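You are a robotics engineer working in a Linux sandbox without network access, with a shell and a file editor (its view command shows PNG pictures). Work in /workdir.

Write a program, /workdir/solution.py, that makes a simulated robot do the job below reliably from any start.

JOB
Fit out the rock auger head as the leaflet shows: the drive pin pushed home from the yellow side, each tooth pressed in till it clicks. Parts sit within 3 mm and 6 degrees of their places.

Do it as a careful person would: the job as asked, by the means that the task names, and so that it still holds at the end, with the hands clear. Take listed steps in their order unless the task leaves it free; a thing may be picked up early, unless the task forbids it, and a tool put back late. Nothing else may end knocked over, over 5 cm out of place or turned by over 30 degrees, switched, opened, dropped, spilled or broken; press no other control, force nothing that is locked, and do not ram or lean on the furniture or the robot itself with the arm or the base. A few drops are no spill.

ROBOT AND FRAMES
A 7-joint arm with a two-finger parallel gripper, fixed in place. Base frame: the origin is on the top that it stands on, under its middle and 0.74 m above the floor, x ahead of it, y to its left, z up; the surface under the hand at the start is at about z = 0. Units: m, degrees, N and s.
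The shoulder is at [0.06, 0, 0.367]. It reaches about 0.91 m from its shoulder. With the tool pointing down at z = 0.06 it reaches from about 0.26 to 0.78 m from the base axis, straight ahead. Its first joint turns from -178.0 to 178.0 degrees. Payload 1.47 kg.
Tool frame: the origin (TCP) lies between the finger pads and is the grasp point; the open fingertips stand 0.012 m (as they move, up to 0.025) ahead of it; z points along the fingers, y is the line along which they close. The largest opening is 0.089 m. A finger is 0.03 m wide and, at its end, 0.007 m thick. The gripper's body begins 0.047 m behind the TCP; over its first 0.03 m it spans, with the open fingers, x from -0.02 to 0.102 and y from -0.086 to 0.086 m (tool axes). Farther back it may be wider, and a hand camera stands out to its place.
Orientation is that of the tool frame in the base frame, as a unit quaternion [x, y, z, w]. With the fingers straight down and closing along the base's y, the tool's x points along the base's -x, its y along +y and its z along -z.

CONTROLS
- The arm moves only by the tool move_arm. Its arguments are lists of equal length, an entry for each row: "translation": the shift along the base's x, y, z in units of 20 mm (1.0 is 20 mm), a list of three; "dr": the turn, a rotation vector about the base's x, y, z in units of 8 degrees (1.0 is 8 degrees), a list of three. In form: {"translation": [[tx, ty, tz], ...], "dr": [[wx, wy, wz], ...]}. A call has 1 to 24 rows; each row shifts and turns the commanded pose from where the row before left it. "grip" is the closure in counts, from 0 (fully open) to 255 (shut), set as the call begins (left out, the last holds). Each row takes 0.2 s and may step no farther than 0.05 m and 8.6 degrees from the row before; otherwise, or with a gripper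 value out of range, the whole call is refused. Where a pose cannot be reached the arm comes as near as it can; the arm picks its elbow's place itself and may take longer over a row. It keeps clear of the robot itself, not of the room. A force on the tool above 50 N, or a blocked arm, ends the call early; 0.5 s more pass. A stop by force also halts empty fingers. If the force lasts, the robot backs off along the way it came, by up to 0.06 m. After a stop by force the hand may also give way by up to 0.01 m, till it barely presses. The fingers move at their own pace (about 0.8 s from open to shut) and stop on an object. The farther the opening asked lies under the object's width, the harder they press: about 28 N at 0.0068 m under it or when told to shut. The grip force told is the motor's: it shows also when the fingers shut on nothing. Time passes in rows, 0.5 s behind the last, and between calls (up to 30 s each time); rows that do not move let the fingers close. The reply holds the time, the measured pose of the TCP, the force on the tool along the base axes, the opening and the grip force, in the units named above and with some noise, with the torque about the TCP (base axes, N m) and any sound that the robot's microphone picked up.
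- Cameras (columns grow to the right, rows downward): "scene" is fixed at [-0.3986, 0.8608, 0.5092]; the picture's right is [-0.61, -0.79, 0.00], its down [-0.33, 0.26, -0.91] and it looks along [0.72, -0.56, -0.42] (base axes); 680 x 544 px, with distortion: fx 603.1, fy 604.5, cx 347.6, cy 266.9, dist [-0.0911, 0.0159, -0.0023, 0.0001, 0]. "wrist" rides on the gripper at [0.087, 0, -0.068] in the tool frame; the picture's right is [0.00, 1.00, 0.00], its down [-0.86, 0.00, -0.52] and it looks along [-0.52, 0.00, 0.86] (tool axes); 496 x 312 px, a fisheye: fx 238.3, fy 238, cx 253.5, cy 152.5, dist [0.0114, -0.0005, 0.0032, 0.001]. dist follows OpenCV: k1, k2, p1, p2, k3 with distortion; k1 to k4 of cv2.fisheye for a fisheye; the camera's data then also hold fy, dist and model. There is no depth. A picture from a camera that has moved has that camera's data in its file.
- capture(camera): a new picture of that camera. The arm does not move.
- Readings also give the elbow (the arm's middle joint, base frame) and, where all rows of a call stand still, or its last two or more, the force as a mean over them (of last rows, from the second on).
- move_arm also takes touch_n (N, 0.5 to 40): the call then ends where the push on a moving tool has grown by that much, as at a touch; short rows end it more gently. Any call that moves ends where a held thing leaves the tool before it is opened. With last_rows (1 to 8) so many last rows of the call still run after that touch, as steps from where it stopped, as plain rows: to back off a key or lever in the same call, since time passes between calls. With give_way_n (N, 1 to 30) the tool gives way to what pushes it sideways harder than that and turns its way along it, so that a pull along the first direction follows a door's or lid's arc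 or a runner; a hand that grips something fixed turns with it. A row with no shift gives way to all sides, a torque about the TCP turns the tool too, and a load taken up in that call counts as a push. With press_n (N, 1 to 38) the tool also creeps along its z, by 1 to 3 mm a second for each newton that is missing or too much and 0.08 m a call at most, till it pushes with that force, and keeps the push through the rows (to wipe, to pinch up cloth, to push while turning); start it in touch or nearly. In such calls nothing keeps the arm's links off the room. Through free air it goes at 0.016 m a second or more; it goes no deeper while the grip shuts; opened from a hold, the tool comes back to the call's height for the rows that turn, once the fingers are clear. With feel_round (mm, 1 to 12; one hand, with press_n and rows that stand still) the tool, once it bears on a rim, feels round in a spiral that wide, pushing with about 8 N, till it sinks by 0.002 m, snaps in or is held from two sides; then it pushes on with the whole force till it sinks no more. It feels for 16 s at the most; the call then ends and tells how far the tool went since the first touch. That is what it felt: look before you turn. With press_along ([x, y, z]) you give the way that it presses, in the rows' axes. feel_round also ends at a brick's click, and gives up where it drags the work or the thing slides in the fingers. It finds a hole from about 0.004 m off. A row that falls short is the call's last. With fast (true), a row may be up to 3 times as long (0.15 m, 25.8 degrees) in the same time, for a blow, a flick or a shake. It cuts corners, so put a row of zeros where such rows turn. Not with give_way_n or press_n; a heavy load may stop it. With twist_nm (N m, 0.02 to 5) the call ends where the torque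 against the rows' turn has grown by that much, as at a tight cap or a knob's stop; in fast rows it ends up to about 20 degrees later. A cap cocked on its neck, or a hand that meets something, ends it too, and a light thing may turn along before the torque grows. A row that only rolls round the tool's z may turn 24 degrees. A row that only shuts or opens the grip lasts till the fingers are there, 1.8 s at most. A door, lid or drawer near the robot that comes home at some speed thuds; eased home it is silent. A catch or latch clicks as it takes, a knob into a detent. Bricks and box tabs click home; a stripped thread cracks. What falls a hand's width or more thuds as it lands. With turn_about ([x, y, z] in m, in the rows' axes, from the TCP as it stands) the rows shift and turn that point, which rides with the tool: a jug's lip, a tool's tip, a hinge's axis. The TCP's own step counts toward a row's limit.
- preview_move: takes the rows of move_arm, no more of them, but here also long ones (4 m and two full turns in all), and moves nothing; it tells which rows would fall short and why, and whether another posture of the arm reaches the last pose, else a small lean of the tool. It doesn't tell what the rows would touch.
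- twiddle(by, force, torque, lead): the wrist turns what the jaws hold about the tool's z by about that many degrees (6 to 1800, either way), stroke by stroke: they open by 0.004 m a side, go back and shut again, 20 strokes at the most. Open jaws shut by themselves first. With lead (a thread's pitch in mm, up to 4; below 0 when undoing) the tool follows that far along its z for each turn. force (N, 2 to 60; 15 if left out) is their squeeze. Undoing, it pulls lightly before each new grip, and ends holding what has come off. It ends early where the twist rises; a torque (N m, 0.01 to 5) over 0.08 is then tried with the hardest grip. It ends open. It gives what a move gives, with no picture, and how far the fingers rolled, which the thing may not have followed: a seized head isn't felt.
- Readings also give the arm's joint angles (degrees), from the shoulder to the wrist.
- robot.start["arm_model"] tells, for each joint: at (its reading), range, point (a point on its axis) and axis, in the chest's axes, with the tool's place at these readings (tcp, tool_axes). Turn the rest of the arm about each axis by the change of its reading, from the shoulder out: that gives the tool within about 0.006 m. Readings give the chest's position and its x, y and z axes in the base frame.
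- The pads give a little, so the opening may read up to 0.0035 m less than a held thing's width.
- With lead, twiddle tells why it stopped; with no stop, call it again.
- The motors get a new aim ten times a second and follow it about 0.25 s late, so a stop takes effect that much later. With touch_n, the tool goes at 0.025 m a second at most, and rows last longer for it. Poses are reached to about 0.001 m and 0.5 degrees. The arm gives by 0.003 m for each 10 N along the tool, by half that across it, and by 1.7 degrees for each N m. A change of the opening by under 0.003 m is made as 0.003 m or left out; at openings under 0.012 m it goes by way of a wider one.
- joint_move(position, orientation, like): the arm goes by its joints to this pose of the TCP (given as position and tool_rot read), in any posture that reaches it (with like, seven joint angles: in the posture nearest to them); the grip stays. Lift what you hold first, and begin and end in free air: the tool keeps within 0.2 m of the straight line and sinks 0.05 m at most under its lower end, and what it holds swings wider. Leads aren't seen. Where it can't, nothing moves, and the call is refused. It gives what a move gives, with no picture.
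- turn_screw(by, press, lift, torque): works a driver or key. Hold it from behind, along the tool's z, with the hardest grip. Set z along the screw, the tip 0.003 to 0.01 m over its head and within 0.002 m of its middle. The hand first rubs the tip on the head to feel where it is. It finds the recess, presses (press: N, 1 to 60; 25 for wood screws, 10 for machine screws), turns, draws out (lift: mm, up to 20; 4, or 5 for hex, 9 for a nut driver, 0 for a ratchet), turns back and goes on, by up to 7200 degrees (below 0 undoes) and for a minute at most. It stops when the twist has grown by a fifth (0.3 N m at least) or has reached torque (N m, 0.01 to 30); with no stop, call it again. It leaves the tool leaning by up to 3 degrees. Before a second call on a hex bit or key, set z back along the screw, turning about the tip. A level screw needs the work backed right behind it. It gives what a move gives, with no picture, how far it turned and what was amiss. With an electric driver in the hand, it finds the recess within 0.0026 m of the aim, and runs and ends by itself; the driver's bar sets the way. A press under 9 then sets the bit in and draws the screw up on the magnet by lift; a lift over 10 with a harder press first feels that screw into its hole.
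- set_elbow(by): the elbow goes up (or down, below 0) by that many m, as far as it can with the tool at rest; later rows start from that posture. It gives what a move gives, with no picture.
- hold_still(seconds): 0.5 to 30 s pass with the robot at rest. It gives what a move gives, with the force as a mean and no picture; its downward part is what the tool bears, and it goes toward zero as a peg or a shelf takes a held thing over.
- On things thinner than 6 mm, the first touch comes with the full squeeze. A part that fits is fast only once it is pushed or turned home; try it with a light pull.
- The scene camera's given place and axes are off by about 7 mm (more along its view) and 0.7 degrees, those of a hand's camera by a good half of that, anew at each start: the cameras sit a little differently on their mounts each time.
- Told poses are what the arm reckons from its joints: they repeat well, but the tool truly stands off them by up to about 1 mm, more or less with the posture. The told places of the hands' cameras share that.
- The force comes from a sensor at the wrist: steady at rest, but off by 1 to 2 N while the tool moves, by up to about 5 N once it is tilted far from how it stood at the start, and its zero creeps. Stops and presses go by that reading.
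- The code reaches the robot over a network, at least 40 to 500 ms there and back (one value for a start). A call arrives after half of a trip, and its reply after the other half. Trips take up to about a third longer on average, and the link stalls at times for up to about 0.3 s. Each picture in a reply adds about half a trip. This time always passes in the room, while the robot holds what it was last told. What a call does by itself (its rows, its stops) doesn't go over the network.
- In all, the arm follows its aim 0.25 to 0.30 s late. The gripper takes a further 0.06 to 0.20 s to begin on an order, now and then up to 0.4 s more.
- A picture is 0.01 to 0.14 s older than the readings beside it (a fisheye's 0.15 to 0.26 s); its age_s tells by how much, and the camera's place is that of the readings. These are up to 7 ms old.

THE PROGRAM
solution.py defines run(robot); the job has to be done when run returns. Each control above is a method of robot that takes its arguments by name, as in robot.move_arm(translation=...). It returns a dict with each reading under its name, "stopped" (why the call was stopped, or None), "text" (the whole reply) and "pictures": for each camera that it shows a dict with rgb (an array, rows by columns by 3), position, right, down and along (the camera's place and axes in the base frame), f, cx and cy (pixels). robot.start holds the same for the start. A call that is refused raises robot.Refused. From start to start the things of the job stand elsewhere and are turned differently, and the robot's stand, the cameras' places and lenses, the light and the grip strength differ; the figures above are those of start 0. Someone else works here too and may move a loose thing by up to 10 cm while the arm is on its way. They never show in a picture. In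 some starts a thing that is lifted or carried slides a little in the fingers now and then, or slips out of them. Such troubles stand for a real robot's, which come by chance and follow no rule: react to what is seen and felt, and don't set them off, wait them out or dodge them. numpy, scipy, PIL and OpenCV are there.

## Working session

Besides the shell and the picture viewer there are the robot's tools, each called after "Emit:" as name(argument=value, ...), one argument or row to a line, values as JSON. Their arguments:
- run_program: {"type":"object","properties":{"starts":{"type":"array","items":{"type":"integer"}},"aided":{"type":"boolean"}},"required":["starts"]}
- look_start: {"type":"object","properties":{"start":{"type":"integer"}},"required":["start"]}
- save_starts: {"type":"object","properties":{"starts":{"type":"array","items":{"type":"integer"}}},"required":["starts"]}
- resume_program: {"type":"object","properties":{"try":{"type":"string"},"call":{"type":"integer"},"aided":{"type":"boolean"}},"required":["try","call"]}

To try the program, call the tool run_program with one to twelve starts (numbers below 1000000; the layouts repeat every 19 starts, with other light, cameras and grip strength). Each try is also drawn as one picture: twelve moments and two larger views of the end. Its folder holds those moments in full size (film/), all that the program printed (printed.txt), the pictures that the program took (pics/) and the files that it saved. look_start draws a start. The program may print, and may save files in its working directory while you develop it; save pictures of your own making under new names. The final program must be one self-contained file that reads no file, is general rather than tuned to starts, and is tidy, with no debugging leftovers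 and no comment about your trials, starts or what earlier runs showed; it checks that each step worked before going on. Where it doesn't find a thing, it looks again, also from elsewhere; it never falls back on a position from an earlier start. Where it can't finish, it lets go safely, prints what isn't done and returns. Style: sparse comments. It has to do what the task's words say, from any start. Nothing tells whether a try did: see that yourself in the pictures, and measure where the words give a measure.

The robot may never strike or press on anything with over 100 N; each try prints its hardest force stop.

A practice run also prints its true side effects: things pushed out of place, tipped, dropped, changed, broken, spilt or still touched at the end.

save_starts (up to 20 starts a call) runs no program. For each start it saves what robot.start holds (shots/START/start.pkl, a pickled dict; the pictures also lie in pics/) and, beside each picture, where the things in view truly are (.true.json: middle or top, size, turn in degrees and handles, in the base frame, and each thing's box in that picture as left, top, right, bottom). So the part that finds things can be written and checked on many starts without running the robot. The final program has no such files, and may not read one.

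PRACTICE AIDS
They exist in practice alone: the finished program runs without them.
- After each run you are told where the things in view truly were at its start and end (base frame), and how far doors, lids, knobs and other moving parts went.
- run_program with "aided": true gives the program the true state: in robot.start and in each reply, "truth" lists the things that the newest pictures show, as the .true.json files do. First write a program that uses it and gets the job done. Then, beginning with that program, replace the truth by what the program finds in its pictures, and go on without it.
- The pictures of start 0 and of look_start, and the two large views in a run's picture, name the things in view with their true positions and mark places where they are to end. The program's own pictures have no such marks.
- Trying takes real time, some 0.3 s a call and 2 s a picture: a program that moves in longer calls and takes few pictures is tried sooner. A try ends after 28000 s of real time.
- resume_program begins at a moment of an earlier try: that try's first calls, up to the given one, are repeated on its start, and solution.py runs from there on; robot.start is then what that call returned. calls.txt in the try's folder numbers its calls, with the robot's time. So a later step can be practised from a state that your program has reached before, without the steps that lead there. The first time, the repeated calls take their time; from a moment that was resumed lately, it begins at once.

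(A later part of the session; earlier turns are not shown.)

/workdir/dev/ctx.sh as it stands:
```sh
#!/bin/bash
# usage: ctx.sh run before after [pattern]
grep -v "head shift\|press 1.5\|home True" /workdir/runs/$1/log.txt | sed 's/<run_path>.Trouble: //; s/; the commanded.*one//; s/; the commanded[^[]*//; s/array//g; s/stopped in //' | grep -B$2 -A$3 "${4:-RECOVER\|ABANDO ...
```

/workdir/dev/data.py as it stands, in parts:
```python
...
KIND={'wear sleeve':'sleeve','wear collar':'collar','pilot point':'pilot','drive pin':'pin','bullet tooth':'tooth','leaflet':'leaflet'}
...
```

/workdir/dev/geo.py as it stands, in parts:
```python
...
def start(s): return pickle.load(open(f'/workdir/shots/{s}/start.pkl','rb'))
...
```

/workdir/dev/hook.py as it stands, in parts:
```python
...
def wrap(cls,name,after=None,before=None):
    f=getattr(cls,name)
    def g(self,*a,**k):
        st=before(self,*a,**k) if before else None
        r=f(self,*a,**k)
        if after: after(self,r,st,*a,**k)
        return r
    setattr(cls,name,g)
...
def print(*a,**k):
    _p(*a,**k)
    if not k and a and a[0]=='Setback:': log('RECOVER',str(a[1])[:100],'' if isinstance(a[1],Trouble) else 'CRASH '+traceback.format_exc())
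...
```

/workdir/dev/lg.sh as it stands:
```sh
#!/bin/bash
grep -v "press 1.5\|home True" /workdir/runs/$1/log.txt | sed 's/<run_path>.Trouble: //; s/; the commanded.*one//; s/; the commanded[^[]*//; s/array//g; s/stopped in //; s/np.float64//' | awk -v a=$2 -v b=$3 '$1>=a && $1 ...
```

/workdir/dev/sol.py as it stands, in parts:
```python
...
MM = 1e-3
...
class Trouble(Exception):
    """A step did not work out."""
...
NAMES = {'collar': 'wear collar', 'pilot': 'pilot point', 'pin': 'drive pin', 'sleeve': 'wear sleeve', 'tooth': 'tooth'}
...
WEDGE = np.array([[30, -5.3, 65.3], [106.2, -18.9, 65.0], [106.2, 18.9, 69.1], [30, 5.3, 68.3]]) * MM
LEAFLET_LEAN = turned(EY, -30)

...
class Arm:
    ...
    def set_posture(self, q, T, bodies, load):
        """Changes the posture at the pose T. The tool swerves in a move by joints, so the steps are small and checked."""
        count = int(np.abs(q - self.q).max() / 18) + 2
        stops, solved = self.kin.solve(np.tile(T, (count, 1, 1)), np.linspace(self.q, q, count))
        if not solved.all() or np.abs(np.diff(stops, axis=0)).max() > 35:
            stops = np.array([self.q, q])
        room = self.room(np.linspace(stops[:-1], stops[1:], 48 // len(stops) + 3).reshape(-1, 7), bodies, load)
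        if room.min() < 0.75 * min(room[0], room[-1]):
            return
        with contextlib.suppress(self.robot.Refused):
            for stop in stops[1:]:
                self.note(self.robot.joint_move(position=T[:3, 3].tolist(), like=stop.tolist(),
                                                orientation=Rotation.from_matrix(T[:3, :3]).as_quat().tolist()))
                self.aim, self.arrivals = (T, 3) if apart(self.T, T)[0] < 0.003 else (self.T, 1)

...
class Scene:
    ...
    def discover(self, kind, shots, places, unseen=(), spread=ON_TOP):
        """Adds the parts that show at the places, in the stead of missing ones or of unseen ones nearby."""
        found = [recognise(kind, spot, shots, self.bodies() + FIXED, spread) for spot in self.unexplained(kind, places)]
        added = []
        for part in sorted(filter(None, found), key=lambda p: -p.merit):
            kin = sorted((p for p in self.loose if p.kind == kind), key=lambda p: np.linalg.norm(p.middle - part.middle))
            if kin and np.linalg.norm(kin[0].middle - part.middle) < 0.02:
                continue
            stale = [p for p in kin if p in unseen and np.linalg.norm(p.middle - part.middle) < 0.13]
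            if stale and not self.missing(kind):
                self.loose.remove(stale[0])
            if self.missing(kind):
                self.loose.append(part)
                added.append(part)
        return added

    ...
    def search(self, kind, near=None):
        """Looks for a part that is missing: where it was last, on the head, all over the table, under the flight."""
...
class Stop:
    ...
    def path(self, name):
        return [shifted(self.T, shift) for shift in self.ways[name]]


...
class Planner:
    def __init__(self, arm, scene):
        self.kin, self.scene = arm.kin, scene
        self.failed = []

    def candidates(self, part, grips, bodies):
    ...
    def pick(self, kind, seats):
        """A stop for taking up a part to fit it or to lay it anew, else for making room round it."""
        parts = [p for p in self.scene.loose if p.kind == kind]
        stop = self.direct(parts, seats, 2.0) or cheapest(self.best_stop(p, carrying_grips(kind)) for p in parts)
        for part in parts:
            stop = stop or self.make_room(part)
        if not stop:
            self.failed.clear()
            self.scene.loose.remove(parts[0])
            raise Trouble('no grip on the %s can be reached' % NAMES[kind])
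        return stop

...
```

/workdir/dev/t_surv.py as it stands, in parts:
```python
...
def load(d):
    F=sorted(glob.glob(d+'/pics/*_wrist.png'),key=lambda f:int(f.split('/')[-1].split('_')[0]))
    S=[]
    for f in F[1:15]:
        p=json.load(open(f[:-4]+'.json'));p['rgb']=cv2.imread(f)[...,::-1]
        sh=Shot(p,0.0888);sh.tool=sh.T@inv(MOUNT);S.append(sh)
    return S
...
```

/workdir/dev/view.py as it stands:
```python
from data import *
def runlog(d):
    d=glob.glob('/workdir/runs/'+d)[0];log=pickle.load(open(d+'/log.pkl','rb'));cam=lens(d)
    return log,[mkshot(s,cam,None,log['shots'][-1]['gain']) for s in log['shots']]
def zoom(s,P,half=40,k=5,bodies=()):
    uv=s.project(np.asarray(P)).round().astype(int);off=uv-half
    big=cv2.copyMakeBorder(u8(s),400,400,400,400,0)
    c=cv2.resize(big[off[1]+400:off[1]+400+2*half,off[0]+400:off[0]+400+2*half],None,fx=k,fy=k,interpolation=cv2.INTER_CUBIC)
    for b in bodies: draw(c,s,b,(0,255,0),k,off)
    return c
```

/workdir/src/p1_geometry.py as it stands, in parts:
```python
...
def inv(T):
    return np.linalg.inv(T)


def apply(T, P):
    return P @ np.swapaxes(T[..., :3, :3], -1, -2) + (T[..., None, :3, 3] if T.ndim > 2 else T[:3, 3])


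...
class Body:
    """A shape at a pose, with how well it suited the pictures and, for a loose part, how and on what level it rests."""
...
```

Emit:
run_program(
  starts=[1014,1020,1015,2],
  aided=true,
)

```text
start 1014: the program ran to its end; ended at 798 s after 407 calls; force stops 0; side effects: none; picture: runs/020_start1014/film.png
truly, at the start (base frame, m): wear sleeve middle [0.574, -0.261, 0.019], turned -6.0 degrees; wear sleeve middle [0.502, -0.191, 0.019], turned -29.0 degrees; wear sleeve middle [0.536, -0.401, 0.019], turned -30.0 degrees; wear sleeve middle [0.583, -0.204, 0.019], turned 77.0 degrees; wear collar middle [0.69, -0.093, 0.005], turned -31.0 degrees; pilot point middle [0.223, -0.442, 0.043], turned 146.0 degrees; drive pin middle [0.314, -0.098, 0.007], turned -170.0 degrees; bullet tooth middle [0.431, -0.078, 0.014], turned -111.0 degrees; bullet tooth middle [0.12, -0.194, 0.014], turned 100.0 degrees; bullet tooth middle [0.258, -0.346, 0.014], turned -177.0 degrees; bullet tooth middle [0.031, -0.32, 0.014], turned -174.0 degrees; leaflet middle [0.53, -0.562, 0.133], turned 176.0 degrees
truly, at the end (base frame, m): wear sleeve middle [0.346, -0.338, 0.112], turned 50.0 degrees; wear sleeve middle [0.454, -0.282, 0.111], turned 141.0 degrees; wear sleeve middle [0.483, -0.333, 0.111], turned 68.0 degrees; wear sleeve middle [0.316, -0.287, 0.111], turned -54.0 degrees; wear collar middle [0.4, -0.31, 0.097], turned 178.0 degrees; pilot point middle [0.4, -0.311, 0.145], turned 0.0 degrees; drive pin middle [0.399, -0.302, 0.122], turned -180.0 degrees; bullet tooth middle [0.312, -0.297, 0.138], turned 49.0 degrees; bullet tooth middle [0.451, -0.272, 0.138], turned 73.0 degrees; bullet tooth middle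 [0.349, -0.348, 0.138], turned 112.0 degrees; bullet tooth middle [0.487, -0.323, 0.138], turned -64.0 degrees; leaflet middle [0.53, -0.562, 0.133], turned 176.0 degrees
Setback: the wear collar was missed
The auger head is fitted out.

start 1020: the program ran to its end; ended at 987 s after 549 calls; force stops 0; side effects: none; picture: runs/020_start1020/film.png
truly, at the start (base frame, m): wear sleeve middle [0.044, 0.327, 0.019], turned 19.0 degrees; wear sleeve middle [0.211, 0.329, 0.019], turned 144.0 degrees; wear sleeve middle [0.207, 0.416, 0.019], turned 35.0 degrees; wear sleeve middle [0.101, 0.374, 0.019], turned 86.0 degrees; wear collar middle [0.353, 0.193, 0.005], turned -169.0 degrees; pilot point middle [0.279, 0.759, 0.043], turned -41.0 degrees; drive pin middle [0.447, 0.498, 0.007], turned 54.0 degrees; bullet tooth middle [0.332, 0.425, 0.014], turned 145.0 degrees; bullet tooth middle [0.362, 0.632, 0.014], turned -127.0 degrees; bullet tooth middle [0.519, 0.479, 0.014], turned -135.0 degrees; bullet tooth middle [0.575, 0.584, 0.014], turned 105.0 degrees; leaflet middle [0.04, 0.644, 0.133], turned 42.0 degrees
truly, at the end (base frame, m): wear sleeve middle [0.258, 0.596, 0.111], turned -99.0 degrees; wear sleeve middle [0.315, 0.58, 0.112], turned -62.0 degrees; wear sleeve middle [0.222, 0.479, 0.111], turned -86.0 degrees; wear sleeve middle [0.165, 0.494, 0.111], turned -171.0 degrees; wear collar middle [0.24, 0.538, 0.097], turned 177.0 degrees; pilot point middle [0.24, 0.537, 0.145], turned -135.0 degrees; drive pin middle [0.246, 0.532, 0.122], turned 15.0 degrees; bullet tooth middle [0.232, 0.475, 0.138], turned 72.0 degrees; bullet tooth middle [0.249, 0.6, 0.138], turned -39.0 degrees; bullet tooth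 middle [0.311, 0.59, 0.138], turned -28.0 degrees; bullet tooth middle [0.169, 0.485, 0.138], turned 126.0 degrees; leaflet middle [0.04, 0.644, 0.133], turned 42.0 degrees
Setback: a move was cut short: stopped in row 15: the held thing left the tool; the commanded pose is now the measured one
Setback: the wear collar sits askew in the fingers
Setback: a move was cut short: stopped in row 7: the held thing left the tool; the commanded pose is now the measured one
Setback: a move was cut short: stopped in row 9: the held thing left the tool; the commanded pose is now the measured one
Setback: a move was cut short: stopped in row 8: the held thing left the tool; the commanded pose is now the measured one
The auger head is fitted out.

start 1015: the program ran to its end; ended at 855 s after 402 calls; force stops 0; side effects: none; picture: runs/020_start1015/film.png
truly, at the start (base frame, m): wear sleeve middle [0.727, 0.328, 0.019], turned 71.0 degrees; wear sleeve middle [0.692, 0.256, 0.019], turned 4.0 degrees; wear sleeve middle [0.691, 0.17, 0.019], turned 39.0 degrees; wear sleeve middle [0.575, 0.348, 0.019], turned 143.0 degrees; wear collar middle [0.599, 0.267, 0.005], turned 56.0 degrees; pilot point middle [0.461, 0.265, 0.043], turned -136.0 degrees; drive pin middle [0.335, 0.187, 0.007], turned -129.0 degrees; bullet tooth middle [0.363, 0.046, 0.013], turned 58.0 degrees; bullet tooth middle [0.398, 0.015, 0.013], turned 88.0 degrees; bullet tooth middle [0.385, 0.201, 0.014], turned -122.0 degrees; bullet tooth middle [0.292, 0.083, 0.014], turned -97.0 degrees
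truly, at the end (base frame, m): wear sleeve middle [0.555, 0.157, 0.111], turned -174.0 degrees; wear sleeve middle [0.519, 0.041, 0.111], turned -22.0 degrees; wear sleeve middle [0.462, 0.056, 0.111], turned 79.0 degrees; wear sleeve middle [0.613, 0.142, 0.111], turned -129.0 degrees; wear collar middle [0.537, 0.099, 0.097], turned -69.0 degrees; pilot point middle [0.538, 0.099, 0.145], turned -135.0 degrees; drive pin middle [0.532, 0.104, 0.122], turned -135.0 degrees; bullet tooth middle [0.466, 0.046, 0.138], turned 125.0 degrees; bullet tooth middle [0.529, 0.036, 0.138], turned -84.0 degrees; bullet tooth middle [0.608, 0.152, 0.138], turned -104.0 degrees; bullet tooth middle [0.546, 0.162, 0.138], turned -64.0 degrees; leaflet middle [0.805, -0.021, 0.133], turned -135.0 degrees
Setback: a move was cut short: stopped in row 5: the held thing left the tool; the commanded pose is now the measured one
The auger head is fitted out.

start 2: the program ran to its end; ended at 4818 s after 2870 calls; force stops 0; side effects: none; picture: runs/020_start2/film.png
truly, at the start (base frame, m): wear sleeve middle [0.274, 0.344, 0.019], turned 158.0 degrees; wear sleeve middle [0.298, 0.189, 0.019], turned -157.0 degrees; wear sleeve middle [0.235, 0.154, 0.019], turned -108.0 degrees; wear sleeve middle [0.167, 0.445, 0.019], turned 39.0 degrees; wear collar middle [0.434, 0.184, 0.005], turned 76.0 degrees; pilot point middle [0.504, 0.459, 0.043], turned 154.0 degrees; drive pin middle [0.544, 0.286, 0.007], turned -38.0 degrees; bullet tooth middle [0.621, 0.197, 0.014], turned -49.0 degrees; bullet tooth middle [0.58, 0.468, 0.014], turned 12.0 degrees; bullet tooth middle [0.636, 0.419, 0.014], turned -132.0 degrees; bullet tooth middle [0.803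, 0.219, 0.014], turned -60.0 degrees; leaflet middle [0.412, 0.644, 0.133], turned 4.0 degrees
truly, at the end (base frame, m): wear sleeve middle [0.316, 0.383, 0.111], turned 12.0 degrees; wear sleeve middle [0.346, 0.332, 0.111], turned -102.0 degrees; wear sleeve middle [0.483, 0.337, 0.111], turned 122.0 degrees; wear sleeve middle [0.651, 0.66, 0.015], turned 15.0 degrees; wear collar middle [0.4, 0.36, 0.097], turned 146.0 degrees; pilot point middle [0.399, 0.36, 0.145], turned 180.0 degrees; drive pin middle [0.399, 0.352, 0.122], turned 0.0 degrees; bullet tooth middle [0.621, 0.197, 0.014], turned -49.0 degrees; bullet tooth middle [0.58, 0.468, 0.014], turned 12.0 degrees; bullet tooth middle [0.636, 0.419, 0.014], turned -132.0 degrees; bullet tooth middle [0.803, 0.219, 0.014], turned -60.0 degrees; leaflet middle [0.411, 0.649, 0.133], turned 5.0 degrees
Setback: a move was cut short: stopped in row 8: the held thing left the tool; the commanded pose is now the measured one
Setback: no grip on the wear sleeve can be reached
Setback: the wear sleeve was missed
Setback: the wear sleeve was missed
Setback: the wear sleeve was missed
Setback: the wear sleeve was missed
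Setback: the wear sleeve was missed
Setback: the wear sleeve was missed
Setback: the wear sleeve was missed
Setback: the wear sleeve was missed
Setback: the wear sleeve was missed
Setback: the wear sleeve was missed
Setback: the wear sleeve was missed
Setback: the wear sleeve was missed
Setback: the wear sleeve was missed
Setback: the wear sleeve was missed
Setback: the wear sleeve was missed
Setback: the wear sleeve was missed
Setback: the wear sleeve was missed
Setback: the wear sleeve was missed
Setback: the wear sleeve was missed
Setback: the wear sleeve was missed
Setback: the wear sleeve was missed
Setback: the wear sleeve was missed
Stopped: too many setbacks
Not done: 1 x wear sleeve, 4 x tooth
```

```bash
cd /workdir/dev; cp sol.py ../solution.py; grep -h "POSTURE load" ../runs/020_*/log.txt | head -32 | cut -c1-140; echo; grep -h POSTURE ../runs/020_*/log.txt | awk '{for(i=1;i<=NF;i++) if($i=="left" && $(i+1)>15) print}' | head -12 | cut -c1-140; echo == 2; ./lg.sh 020_start2 0 900 | grep -v "POSTURE\|holes" | grep -A32 -B5 -m1 "left the tool"
```

```text
 428.7    POSTURE load [ 32.  -7. -40.  -2.  24.   8. -15.] left 1 3.7s one-step swerve [ -6.   8. -18.] room 13->-1
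 501.4    POSTURE load [110.  58. -92.  24.  78.  85. -96.] left 110 0.0s one-step swerve [161.  -3. 249.] room 15->14
 558.7    POSTURE load [ 30.  -5. -32.   2.  22.  -6. -15.] left 1 2.6s one-step swerve [ -7.   4. -10.] room 35->35
 604.8    POSTURE load [-28.  -6.  38.   2. -18.  -8.  13.] left 2 3.6s one-step swerve [ -6.   3. -11.] room 14->6
 368.5    POSTURE load [ 32.  -2. -32.   1.  15.  -2. -11.] left 2 2.9s one-step swerve [-2. -0. -5.] room 14->10
 643.0    POSTURE load [-93.  12.  92.   2.  14.  -8. -10.] left 77 11.6s one-step swerve [11. -2. 34.] room 14->14
 809.3    POSTURE load [ 28.  -1. -29.  -0.   4.   2.  -2.] left 6 2.8s one-step swerve [-0. -0. -2.] room 13->12
 154.1    POSTURE load [ 33.  -6. -38.   1.  27.  -4. -17.] left 2 3.3s one-step swerve [ -5.  -7. -16.] room 14->-2
 197.7    POSTURE load [-46. -10.  51.   2.  -2.  18.  -9.] left 51 0.0s one-step swerve [ -1.  -7. -24.] room 14->-11
 235.5    POSTURE load [-33.  -4.  32.   0. -23.  -1.  16.] left 0 2.3s one-step swerve [-4. -4. -8.] room 35->35
 491.8    POSTURE load [ 25.  -2. -27.   0.  13.   0.  -9.] left 1 2.2s one-step swerve [-1. -2. -5.] room 14->9
 716.2    POSTURE load [ 24.  -3. -30.   1.  13.  -4. -10.] left 0 2.3s one-step swerve [-1. -3. -6.] room 13->9
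 833.2    POSTURE load [ 34.  -6. -41.   1.  17. -12. -10.] left 1 3.4s one-step swerve [ -3.  -6. -13.] room 14->2
  74.7    POSTURE load [ 50. -10. -53.   2.  30.  -6. -21.] left 53 0.0s one-step swerve [-11.  -8. -25.] room 15->-10
 116.7    POSTURE load [ 35.  -3. -36.   0.  15.  -1. -11.] left 2 3.1s one-step swerve [-3. -2. -8.] room 15->6

 501.4    POSTURE load [110.  58. -92.  24.  78.  85. -96.] left 110 0.0s one-step swerve [161.  -3. 249.] room 15->14
 580.9    POSTURE  [-63. -19.  56.  -8. -81.  27.  58.] left 81 0.0s one-step swerve [-48.  31. -58.] room 35->18
 606.5    POSTURE  [ -58.  -31.   56.   -6. -127.   34.   86.] left 127 0.0s one-step swerve [ -80.  -48. -119.] room 35->-49
 643.0    POSTURE load [-93.  12.  92.   2.  14.  -8. -10.] left 77 11.6s one-step swerve [11. -2. 34.] room 14->14
  82.0    POSTURE  [ 46.   1. -46.  -0.  -3.   1.   2.] left 18 3.4s one-step swerve [0. 1. 2.] room 35->35
 197.7    POSTURE load [-46. -10.  51.   2.  -2.  18.  -9.] left 51 0.0s one-step swerve [ -1.  -7. -24.] room 14->-11
  74.7    POSTURE load [ 50. -10. -53.   2.  30.  -6. -21.] left 53 0.0s one-step swerve [-11.  -8. -25.] room 15->-10
== 2
 184.1 PICK sleeve [0.17 0.44 0.02] lean 0t w34 cost 0.1
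 192.5    looked #21 True 0.9mm 0.0deg  8
 203.5    in hand #22 [ 0.1  0.2 -0.2] [-0.   0.9 -0. ] 0.76 55 w33.5
 203.5 INSERT sleeve 6 cost 0.1 short 3
 213.5    HEARD thud, thud
 213.5    STOPPED row 8: the held thing left the tool [0.42 0.42 0.26] 0.0
 213.5 RECOVER a move was cut short: row 8: the held thing left the tool
 232.4    standing sleeve #25 None
 232.4    standing sleeve #25 None
 232.4    standing sleeve #25 None
 232.4    standing sleeve #25 None
 282.4 SEARCHED ('sleeve', ([0.37, 0.44, 0.26])) True #34 [(([0.27, 0.34, 0.02]), 0), (([0.3 , 0.19, 0.02]), 0), (([0.23, 0.16, 0.02]), 0), (([0.65, 0.66, 0.02]
 282.4 PICK sleeve [0.3  0.19 0.02] lean 15s w34 cost 0.4
 293.6    looked #35 True 0.8mm 0.0deg  8
 304.9    in hand #36 [-0.6  0.1 -0.4] [ 0.  -2.1 -0. ] 0.71 55 w33.5
 304.9 INSERT sleeve 3 cost 0.0 short 0
 309.1    in hand #37 [ 0.4 -0.   0.4] [-0.   0.6  0. ] 0.81 63 w33.5
 309.1    head shift [-0.1  -0.28  0.14]
 313.3    touch True p[-0.4  0.6  0.9] r[-0.2  0.  -0.2] F[-0. -0. -0.] w33.5
 317.6    standing sleeve #38 0.4
 317.6 PICK sleeve [0.24 0.16 0.02] lean 15s w34 cost 0.4
 325.3    looked #39 True 0.1mm 0.0deg  7
 336.2    in hand #40 [-0.1 -0.1 -0. ] [ 0.  -0.1 -0. ] 0.68 52 w33.8
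 336.2 INSERT sleeve 6 cost 0.0 short 0
 343.2    in hand #41 [-0.2  0.   0. ] [ 0.  -0.5 -0. ] 0.74 57 w33.8
 343.2    head shift [ 0.2   0.58 -0.02]
 347.4    touch True p[-1.3 -0.5  0.9] r[ 0.  -0.2  0. ] F[-0. -0.  0.] w33.8
 351.7    standing sleeve #42 0.3
 351.7 PICK sleeve [0.27 0.34 0.02] lean 15s w34 cost 0.6
 368.7    looked #43 True 1.0mm 0.0deg  6
 379.7    in hand #44 [-1.3  0.2 -0.9] [-0.  -0.1  0. ] 0.79 62 w33.8
 379.7 INSERT sleeve 4 cost 0.1 short 0
 392.7    in hand #45 [ 0.9 -0.1  0.7] [ 0.  -0.7 -0. ] 0.77 60 w33.8
 392.7    head shift [-0.4  -0.44 -0.25]
 396.8    touch True p[-0.9  0.4  2.2] r[ 0.3  0.3 -0.1] F[-2.  2. -1.] w33.8
 401.1    standing sleeve #46 0.4
 401.1 RECOVER no grip on the wear sleeve can be reached 
 436.9 SEARCHED ('sleeve', ([0.27, 0.34, 0.02])) True #50 [(([0.4 , 0.28, 0.07]), 77)]
```

```bash
cd /workdir/dev; ./lg.sh 020_start1020 0 260 | grep -v "head shift"; ./ctx.sh 020_start1020 3 2 "left the tool" | tail -32
```

```text
  29.6    POSTURE  [-29.  -4.  34.   1. -19.  -2.  12.] left 0 2.4s one-step swerve [  0.  -4. -10.] room 35->35
  29.6    holes 0.0 -> 8.5 FLIP
  29.6 SURVEY 11
  29.6 PICK collar [0.35 0.19 0.01] lean 0t w56 cost 0.3
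  53.6    POSTURE  [-45.   2.  41.  -1. -20.   1.  15.] left 0 3.5s one-step swerve [-2. -2. -4.] room 35->35
  53.6    looked #7 True 0.1mm 0.0deg  11
  65.5    in hand #8 [-0.   0.2  0.2] [-0.   1.1  0. ] 0.79 42 w55.4
  65.5 INSERT collar 0 cost 0.0 short 0
  71.2    HEARD thud
  71.2    STOPPED row 15: the held thing left the tool [0.33 0.43 0.21] 0.0029
  71.2 RECOVER a move was cut short: row 15: the held thing left the tool
  82.0    POSTURE  [ 46.   1. -46.  -0.  -3.   1.   2.] left 18 3.4s one-step swerve [0. 1. 2.] room 35->35
  82.0    holes 8.5 -> 11.3 
  82.0 SEARCHED ('collar', ([0.36, 0.36, 0.17])) True #9 [(([0.38, 0.4 , 0.01]), 0)]
  82.0 PICK collar [0.38 0.4  0.01] lean 0t w56 cost 0.2
  89.2    looked #10 True 1.7mm 0.0deg  11
 102.5 RECOVER the wear collar sits askew in the fingers 
 103.7 SETDOWN (([0.4 , 0.28, 0.01]), (0.2))
 111.0    in hand #12 [-0.6 -0.3 -0.6] [-0. -2.  0.] 0.47 26 w56.5
 116.9    touch (3, 0.004) True 4.7
 122.0 PICK collar [0.4  0.28 0.01] lean 0t w56 cost 0.2
 131.8    looked #14 True 0.2mm 0.0deg  11
 144.4    in hand #15 [0.  0.2 0.2] [0. 1. 0.] 0.77 41 w55.4
 144.4 INSERT collar 0 cost 0.0 short 0
 154.1    POSTURE load [ 33.  -6. -38.   1.  27.  -4. -17.] left 2 3.3s one-step swerve [ -5.  -7. -16.] room 14->-2
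 154.1    in hand #16 [0.1 0.1 0.3] [ 0. -1. -0.] 0.81 43 w55.4
 161.2    touch True p[-0.1  0.4 -0.4] r[-0.1  0.  -0.1] F[0. 0. 0.] w55.4
 165.7    standing collar #17 -0.9
 165.7 PICK pilot [0.28 0.76 0.04] lean 45t w38 cost 3.0
 176.7    POSTURE  [ 19.  -5. -37.  -3.  44.  11. -17.] left 3 3.4s one-step swerve [ -6. -11. -25.] room 25->13
 176.7    holes 11.3 -> 8.0 
 176.7    looked #18 True 0.5mm 0.6deg  10
 188.0    holes 8.0 -> 8.0 
 188.0    in hand #19 [1.  0.1 0.8] [ 0.   0.3 -0. ] 0.81 52 w38.2
 188.0 INSERT pilot 1 cost 0.6 short 0
 197.7    POSTURE load [-46. -10.  51.   2.  -2.  18.  -9.] left 51 0.0s one-step swerve [ -1.  -7. -24.] room 14->-11
 197.7    holes 8.0 -> 8.0 
 197.7    in hand #20 [ 0.2  0.  -0.2] [ 0.   0.1 -0. ] 1.00 64 w38.2
 202.8    touch True p[-0.3  0.7 -0.3] r[ 0.2 -0.2  0.1] F[ 2. -1. -2.] w38.2
 207.3    standing pilot #21 3.0
 207.3 PICK pin [0.45 0.5  0.01] lean 90t w9 cost 0.9
 215.5    looked #22 True 0.7mm 0.1deg  9
 228.5    in hand #23 [0.1 0.1 0.1] [ 0.  -0.1  0. ] 0.74 31 w9.7
 228.5 SETDOWN (([0.4 , 0.28, 0.01]), (0.1))
 235.5    POSTURE load [-33.  -4.  32.   0. -23.  -1.  16.] left 0 2.3s one-step swerve [-4. -4. -8.] room 35->35
 235.5    in hand #24 [-0.   0.   0.1] [0. 0. 0.] 0.67 28 w9.7
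 241.2    touch (3, 0.004) True 3.8
 246.3 PICK pin [0.4  0.28 0.01] lean 78t w16 cost 0.2
 254.4    POSTURE  [ 45.   4. -42.  -2.  28.   6. -21.] left 2 3.5s one-step swerve [-5. -6. -9.] room 35->35
 254.4    looked #26 True 0.7mm 0.1deg  9
  65.5    in hand #8 [-0.   0.2  0.2] [-0.   1.1  0. ] 0.79 42 w55.4
  65.5 INSERT collar 0 cost 0.0 short 0
  71.2    HEARD thud
  71.2    STOPPED row 15: the held thing left the tool [0.33 0.43 0.21] 0.0029
  71.2 RECOVER a move was cut short: row 15: the held thing left the tool
  82.0    POSTURE  [ 46.   1. -46.  -0.  -3.   1.   2.] left 18 3.4s one-step swerve [0. 1. 2.] room 35->35
  82.0    holes 8.5 -> 11.3 
--
 246.3 PICK pin [0.4  0.28 0.01] lean 78t w16 cost 0.2
 254.4    POSTURE  [ 45.   4. -42.  -2.  28.   6. -21.] left 2 3.5s one-step swerve [-5. -6. -9.] room 35->35
 254.4    looked #26 True 0.7mm 0.1deg  9
 265.1    STOPPED row 7: the held thing left the tool [0.4  0.25 0.09] 0.0
 265.1 RECOVER a move was cut short: row 7: the held thing left the tool
 276.9    POSTURE  [-38.  -2.  39.  -0.  -6.   2.   5.] left 7 3.4s one-step swerve [-1. -1. -4.] room 35->35
 276.9 SEARCHED ('pin', ([0.4 , 0.25, 0.05])) True #27 [(([0.39, 0.26, 0.01]), 86)]
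--
 429.6    standing sleeve #40 -0.9
 429.6 PICK sleeve [0.04 0.33 0.02] lean 15s w34 cost 0.4
 438.8    looked #41 True 0.3mm 0.0deg  6
 449.9    STOPPED row 9: the held thing left the tool [0.05 0.34 0.13] 0.0184
 449.9 RECOVER a move was cut short: row 9: the held thing left the tool
 458.3 SEARCHED ('sleeve', ([0.05, 0.33, 0.08])) True #42 [(([0.21, 0.42, 0.02]), 0), (([0.05, 0.31, 0.02]), 79)]
 458.3 PICK sleeve [0.21 0.42 0.02] lean 15t w34 cost 1.3
--
 577.7    looked #52 True 1.8mm 0.8deg  5
 589.5    in hand #53 [-0.   0.1  0.1] [ 0. -0.  0.] 0.37 19 w33.8
 589.5 INSERT sleeve 5 cost 0.2 short 0
 594.1    STOPPED row 8: the held thing left the tool [0.42 0.34 0.17] 0.0
 594.1 RECOVER a move was cut short: row 8: the held thing left the tool
 600.9 SEARCHED ('sleeve', ([0.41, 0.25, 0.12])) True #54 [(([0.44, 0.29, 0.02]), 180)]
 600.9 PICK sleeve [0.44 0.29 0.02] lean 165t w23 cost 2.2
```

View /workdir/runs/020_start2/film.png

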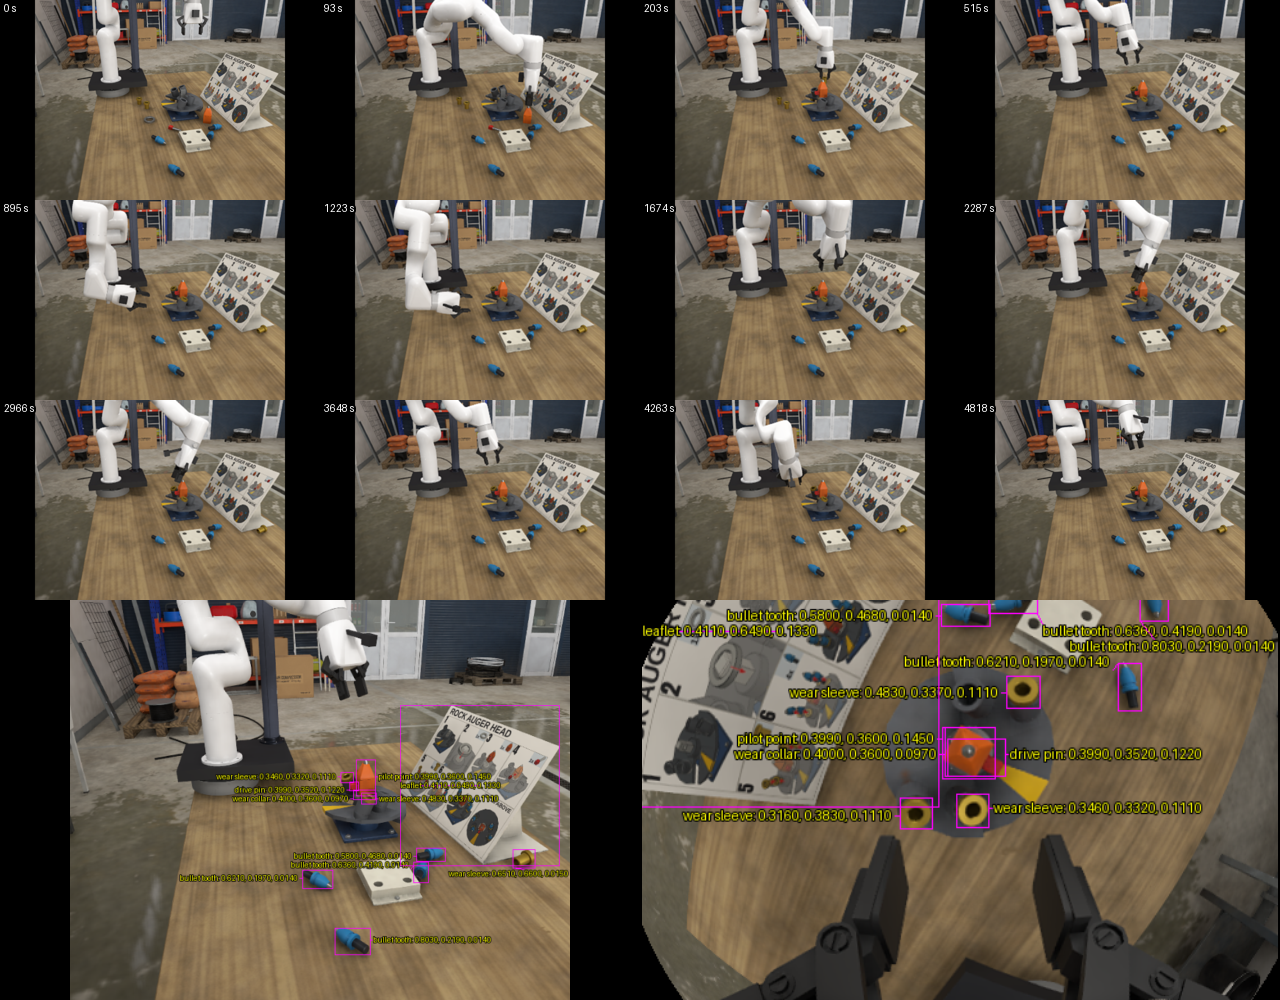

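```bash
cd /workdir/dev; cat > t_slips.py <<'E'
from data import *
import re,os
rows=[]
for d in sorted(glob.glob('/workdir/runs/01[3-9]_*')+glob.glob('/workdir/runs/02*')):
    if not os.path.exists(d+'/log.pkl') or '/015_' in d: continue
    log=pickle.load(open(d+'/log.pkl','rb'));H=log['head'];kind=None;phase=None;t0=0
    for l in open(d+'/log.txt'):
        m=re.search(r'PICK (\w+)',l)
        if m: kind=m.group(1);phase='lift'
        if 'INSERT' in l or 'SETDOWN' in l: phase=l.split()[1];t0=float(l.split()[0])
        m=re.search(r'STOPPED.*left the tool.*?\[(.*?)\]',l)
        if m:
            t=float(l.split()[0]);p=np.array(m.group(1).split(),float)
            def places(shots): return [np.array(x['centre']) for s in shots for x in s['truth'] or [] if KIND.get(x['name'])==kind]
            before=places([s for s in log['shots'] if s['t']<t-1]);after=places([s for s in log['shots'] if t<s['t']<t+120])
            new=[a for a in after if min(np.linalg.norm(a-b) for b in before)>0.006]
            q=apply(inv(H),p)
            rows.append((p[2],os.path.basename(d),kind,phase,'%.1fs'%(t-t0) if phase!='lift' else '','head-frame',np.round(q[:2],2),'went %.2f'%np.linalg.norm((new[0]-p)[:2]) if new else None,'z %.2f'%new[0][2] if new else ''))
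for r in sorted(rows,key=lambda r:r[0]): print(*r)
print(len(rows))
E
python t_slips.py; grep -m3 -A3 "SEARCHED ('sleeve', (array(\[0.4 \|SEARCHED ('sleeve', array(\[0.4 " ../runs/020_start2/log.txt | cut -c1-170
```

```text
0.05 014_start5 tooth SETDOWN 10.4s head-frame [0.19 0.13] went 0.01 z 0.01
0.06 013_start0 tooth lift  head-frame [ 0.23 -0.13] went 0.00 z 0.09
0.06 017_start190 pin lift  head-frame [0.2  0.12] went 0.02 z 0.01
0.06 020_start1015 tooth lift  head-frame [0.02 0.16] went 0.03 z 0.01
0.07 014_start1 tooth lift  head-frame [0.16 0.08] went 0.02 z 0.01
0.07 016_start14 collar lift  head-frame [ 0.06 -0.18] went 0.01 z 0.08
0.07 017_start230 tooth lift  head-frame [0.19 0.11] went 0.01 z 0.01
0.08 016_start15 sleeve lift  head-frame [-0.12 -0.07] went 0.01 z 0.10
0.08 019_start1015 tooth lift  head-frame [ 0.13 -0.22] went 0.01 z 0.09
0.09 013_start0 sleeve lift  head-frame [ 0.09 -0.34] went 0.03 z 0.01
0.09 016_start14 tooth lift  head-frame [-0.08  0.36] went 0.02 z 0.01
0.09 016_start14 tooth lift  head-frame [-0.05  0.16] went 0.05 z 0.01
0.09 019_start1020 pin SETDOWN 5.9s head-frame [ 0.27 -0.01] went 0.15 z 0.01
0.09 020_start1020 pin lift  head-frame [ 0.32 -0.09] went 0.02 z 0.01
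0.1 014_start1 tooth lift  head-frame [ 0.18 -0.15] went 0.02 z 0.01
0.1 019_start1023 tooth lift  head-frame [0.13 0.1 ] went 0.04 z 0.01
0.11 013_start0 tooth lift  head-frame [-0.02  0.36] went 0.02 z 0.01
0.11 014_start5 tooth lift  head-frame [0.19 0.17] went 0.02 z 0.01
0.11 016_start17 sleeve lift  head-frame [-0.09 -0.32] went 0.02 z 0.01
0.11 016_start17 tooth lift  head-frame [0.17 0.1 ] went 0.05 z 0.01
0.11 017_start250 sleeve lift  head-frame [-0.02 -0.3 ] went 0.03 z 0.01
0.12 017_start190 tooth SETDOWN 3.5s head-frame [0.17 0.09] went 0.02 z 0.01
0.13 013_start1 sleeve lift  head-frame [ 0.14 -0.05] went 0.08 z 0.02
0.13 013_start2 sleeve lift  head-frame [ 0.02 -0.15] went 0.08 z 0.02
0.13 014_start1 collar INSERT 37.2s head-frame [-0.  0.] None 
0.13 014_start7 collar INSERT 35.9s head-frame [0. 0.] None 
0.13 017_start250 pilot lift  head-frame [ 0.2  -0.02] went 0.00 z 0.12
0.13 019_start1015 tooth INSERT 4.5s head-frame [ 0.05 -0.19] went 0.11 z 0.01
0.13 020_start1020 sleeve lift  head-frame [ 0.01 -0.27] went 0.03 z 0.01
0.14 017_start390 sleeve lift  head-frame [-0.21 -0.23] went 0.05 z 0.01
0.16 014_start1 pin INSERT 2.3s head-frame [0.12 0.05] went 0.08 z 0.01
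0.16 016_start17 sleeve INSERT 4.3s head-frame [-0.11 -0.27] went 0.06 z 0.02
0.16 017_start190 sleeve INSERT 3.7s head-frame [ 0.11 -0.19] went 0.03 z 0.01
0.16 019_start1020 tooth INSERT 4.1s head-frame [ 0.2  -0.01] went 0.08 z 0.01
0.17 020_start1020 sleeve INSERT 4.6s head-frame [ 0.27 -0.01] went 0.06 z 0.10
0.19 017_start190 tooth SETDOWN 3.5s head-frame [-0.07  0.17] went 0.15 z 0.01
0.2 013_start3 collar INSERT 4.4s head-frame [ 0.01 -0.14] went 0.04 z 0.01
0.2 016_start14 tooth INSERT 35.7s head-frame [-0.04  0.05] went 0.24 z 0.01
0.21 013_start1 collar INSERT 4.6s head-frame [ 0.01 -0.07] went 0.21 z 0.01
0.21 013_start1 pilot INSERT 19.4s head-frame [-0.  0.] None 
0.21 017_start230 collar INSERT 5.8s head-frame [0.06 0.02] went 0.27 z 0.01
0.21 020_start1020 collar INSERT 5.7s head-frame [ 0.14 -0.01] went 0.06 z 0.02
0.25 013_start2 pilot INSERT 15.0s head-frame [0. 0.] None 
0.25 014_start6 pin INSERT 3.1s head-frame [ 0.07 -0.23] went 0.09 z 0.01
0.26 016_start17 sleeve INSERT 5.7s head-frame [-0.07 -0.21] went 0.34 z 0.01
0.26 020_start2 sleeve INSERT 10.0s head-frame [-0.06  0.02] went 0.33 z 0.01
46
 511.1 SEARCHED ('sleeve', array([0.4 , 0.28, 0.08])) True #60 [(array([0.4 , 0.27, 0.07]), 73)]
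 511.1 PICK sleeve [0.4  0.27 0.07] lean 0t w34 cost 1.5
 526.9    looked #62 False 15.9mm 6.5deg  5
 526.9 PICK sleeve [0.4  0.28 0.08] lean 30t w34 cost 1.6
--
 574.4 SEARCHED ('sleeve', array([0.4 , 0.28, 0.08])) True #70 [(array([0.4 , 0.28, 0.07]), 78)]
 574.4 PICK sleeve [0.4  0.28 0.07] lean 0t w34 cost 1.7
 591.6    looked #72 False 14.7mm 1.7deg  5
 591.6 PICK sleeve [0.4  0.27 0.08] lean 30t w34 cost 1.6
--
 639.4 SEARCHED ('sleeve', array([0.4 , 0.27, 0.08])) True #80 [(array([0.4 , 0.28, 0.07]), 80)]
 639.4 PICK sleeve [0.4  0.28 0.07] lean 0t w34 cost 1.8
 662.5    looked #82 False 14.8mm 3.3deg  5
 662.5 PICK sleeve [0.4  0.28 0.08] lean 30t w34 cost 1.6
```

```bash
cd /workdir/dev; cat > t_a.py <<'E'
from view import *
log,S=runlog('020_start1020')
ims=[]
for i in (10,11,12):
    s=log['shots'][i];print(i,[t for t in s['truth'] if t['name']=='wear collar'])
    b=Body('collar',S[i].tool@inv(s.get('G',s['held'][1]))) if s['held'] else [Body(k,T) for k,T in s['bodies'] if k=='collar'][0]
    ims+= [zoom(S[i],b.middle,75,2,[b] if i>10 else [])]
log,S=runlog('020_start2')
for i in (60,62):
    s=log['shots'][i+1];b=[Body(k,T) for k,T in s['bodies'] if k=='sleeve'][-1]
    ims+= [zoom(S[i],b.middle,75,2,[b])]
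cv2.imwrite('/workdir/tmp/a.png',np.hstack(ims)[...,::-1])
E
python t_a.py
```

```text
10 [{'name': 'wear collar', 'centre': [0.382, 0.4, 0.018], 'size': [0.056, 0.056, 0.01], 'yaw': -102.0, 'tilt': 29, 'foot_top_z': [-0.002, 0.037]}]
11 [{'name': 'wear collar', 'centre': [0.409, 0.376, 0.089], 'size': [0.056, 0.056, 0.01], 'yaw': -102.0, 'tilt': 29, 'foot_top_z': [0.069, 0.108]}]
12 [{'name': 'wear collar', 'centre': [0.397, 0.281, 0.1], 'size': [0.056, 0.056, 0.01], 'yaw': 78.0, 'tilt': 31, 'foot_top_z': [0.08, 0.12]}]
```

View /workdir/tmp/a.png

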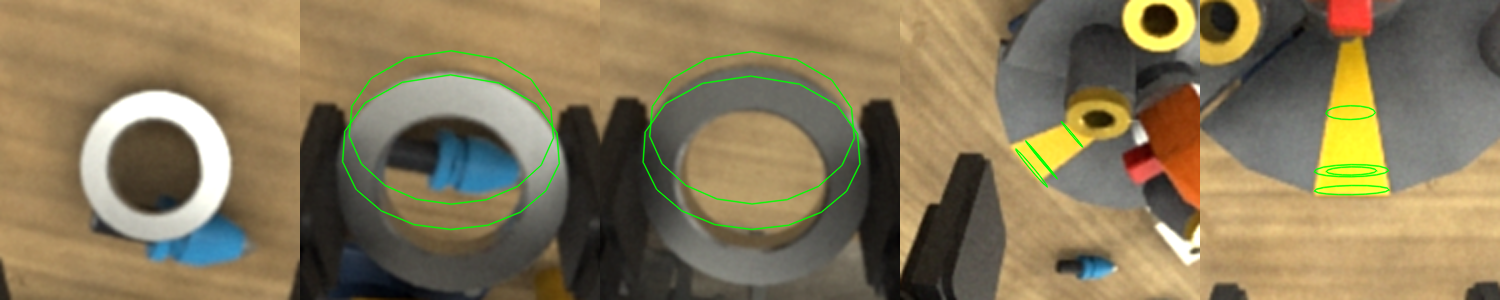

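```bash
cd /workdir; python - <<'E'
def sub(f,a,b):
    s=open('src/'+f).read();assert s.count(a)==1,(f,a,s.count(a));open('src/'+f,'w').write(s.replace(a,b))
sub('p3_arm.py','''        count = int(np.abs(q - self.q).max() / 18) + 2
''','''        count = int(np.abs(q - self.q).max() / (20 if load is None else 12)) + 2
''')
sub('p6_scene.py','''            if kin and np.linalg.norm(kin[0].middle - part.middle) < 0.02:
                continue
''','''            on_wedge = np.linalg.norm(WEDGE_LINE - apply(inv(self.head.T), part.middle), axis=1).min() < 0.02
            if (kin and np.linalg.norm(kin[0].middle - part.middle) < 0.02) or (kind == 'sleeve' and on_wedge):
                continue
''')
sub('p2_shapes.py','''LEAFLET_LEAN =''','''WEDGE_LINE = np.linspace([40, 0, 72], [100, 0, 72], 7) * MM
LEAFLET_LEAN =''')
sub('p7_plan.py','''        self.failed = []
''','''        self.failed, self.patience = [], 5
''')
sub('p7_plan.py','''            raise Trouble('no grip on the %s can be reached' % NAMES[kind])
''','''            self.patience -= 1
            raise (Trouble if self.patience else Stuck)('no grip on the %s can be reached' % NAMES[kind])
''')
E
cat >> dev/hook.py <<'E'
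ROUTES=[]
def _rt(self,Q,st,goal,bodies,load):
    if load is not None:
        ROUTES.append(dict(q=self.q.copy(),T=self.T.copy(),opening=self.opening,goal=goal,bodies=[(b.kind,b.T.copy()) for b in bodies],load=load,Q=Q,kind=JOB[0].held.kind))
        pickle.dump(dict(routes=ROUTES,start={k:self.robot.start[k] for k in ('arm_model','chest position')}),open('routes.pkl','wb'))
wrap(Arm,'route',_rt)
E
cd dev; ./mk.sh; awk 'length>125' sol.py
```

```text
(no output)
```

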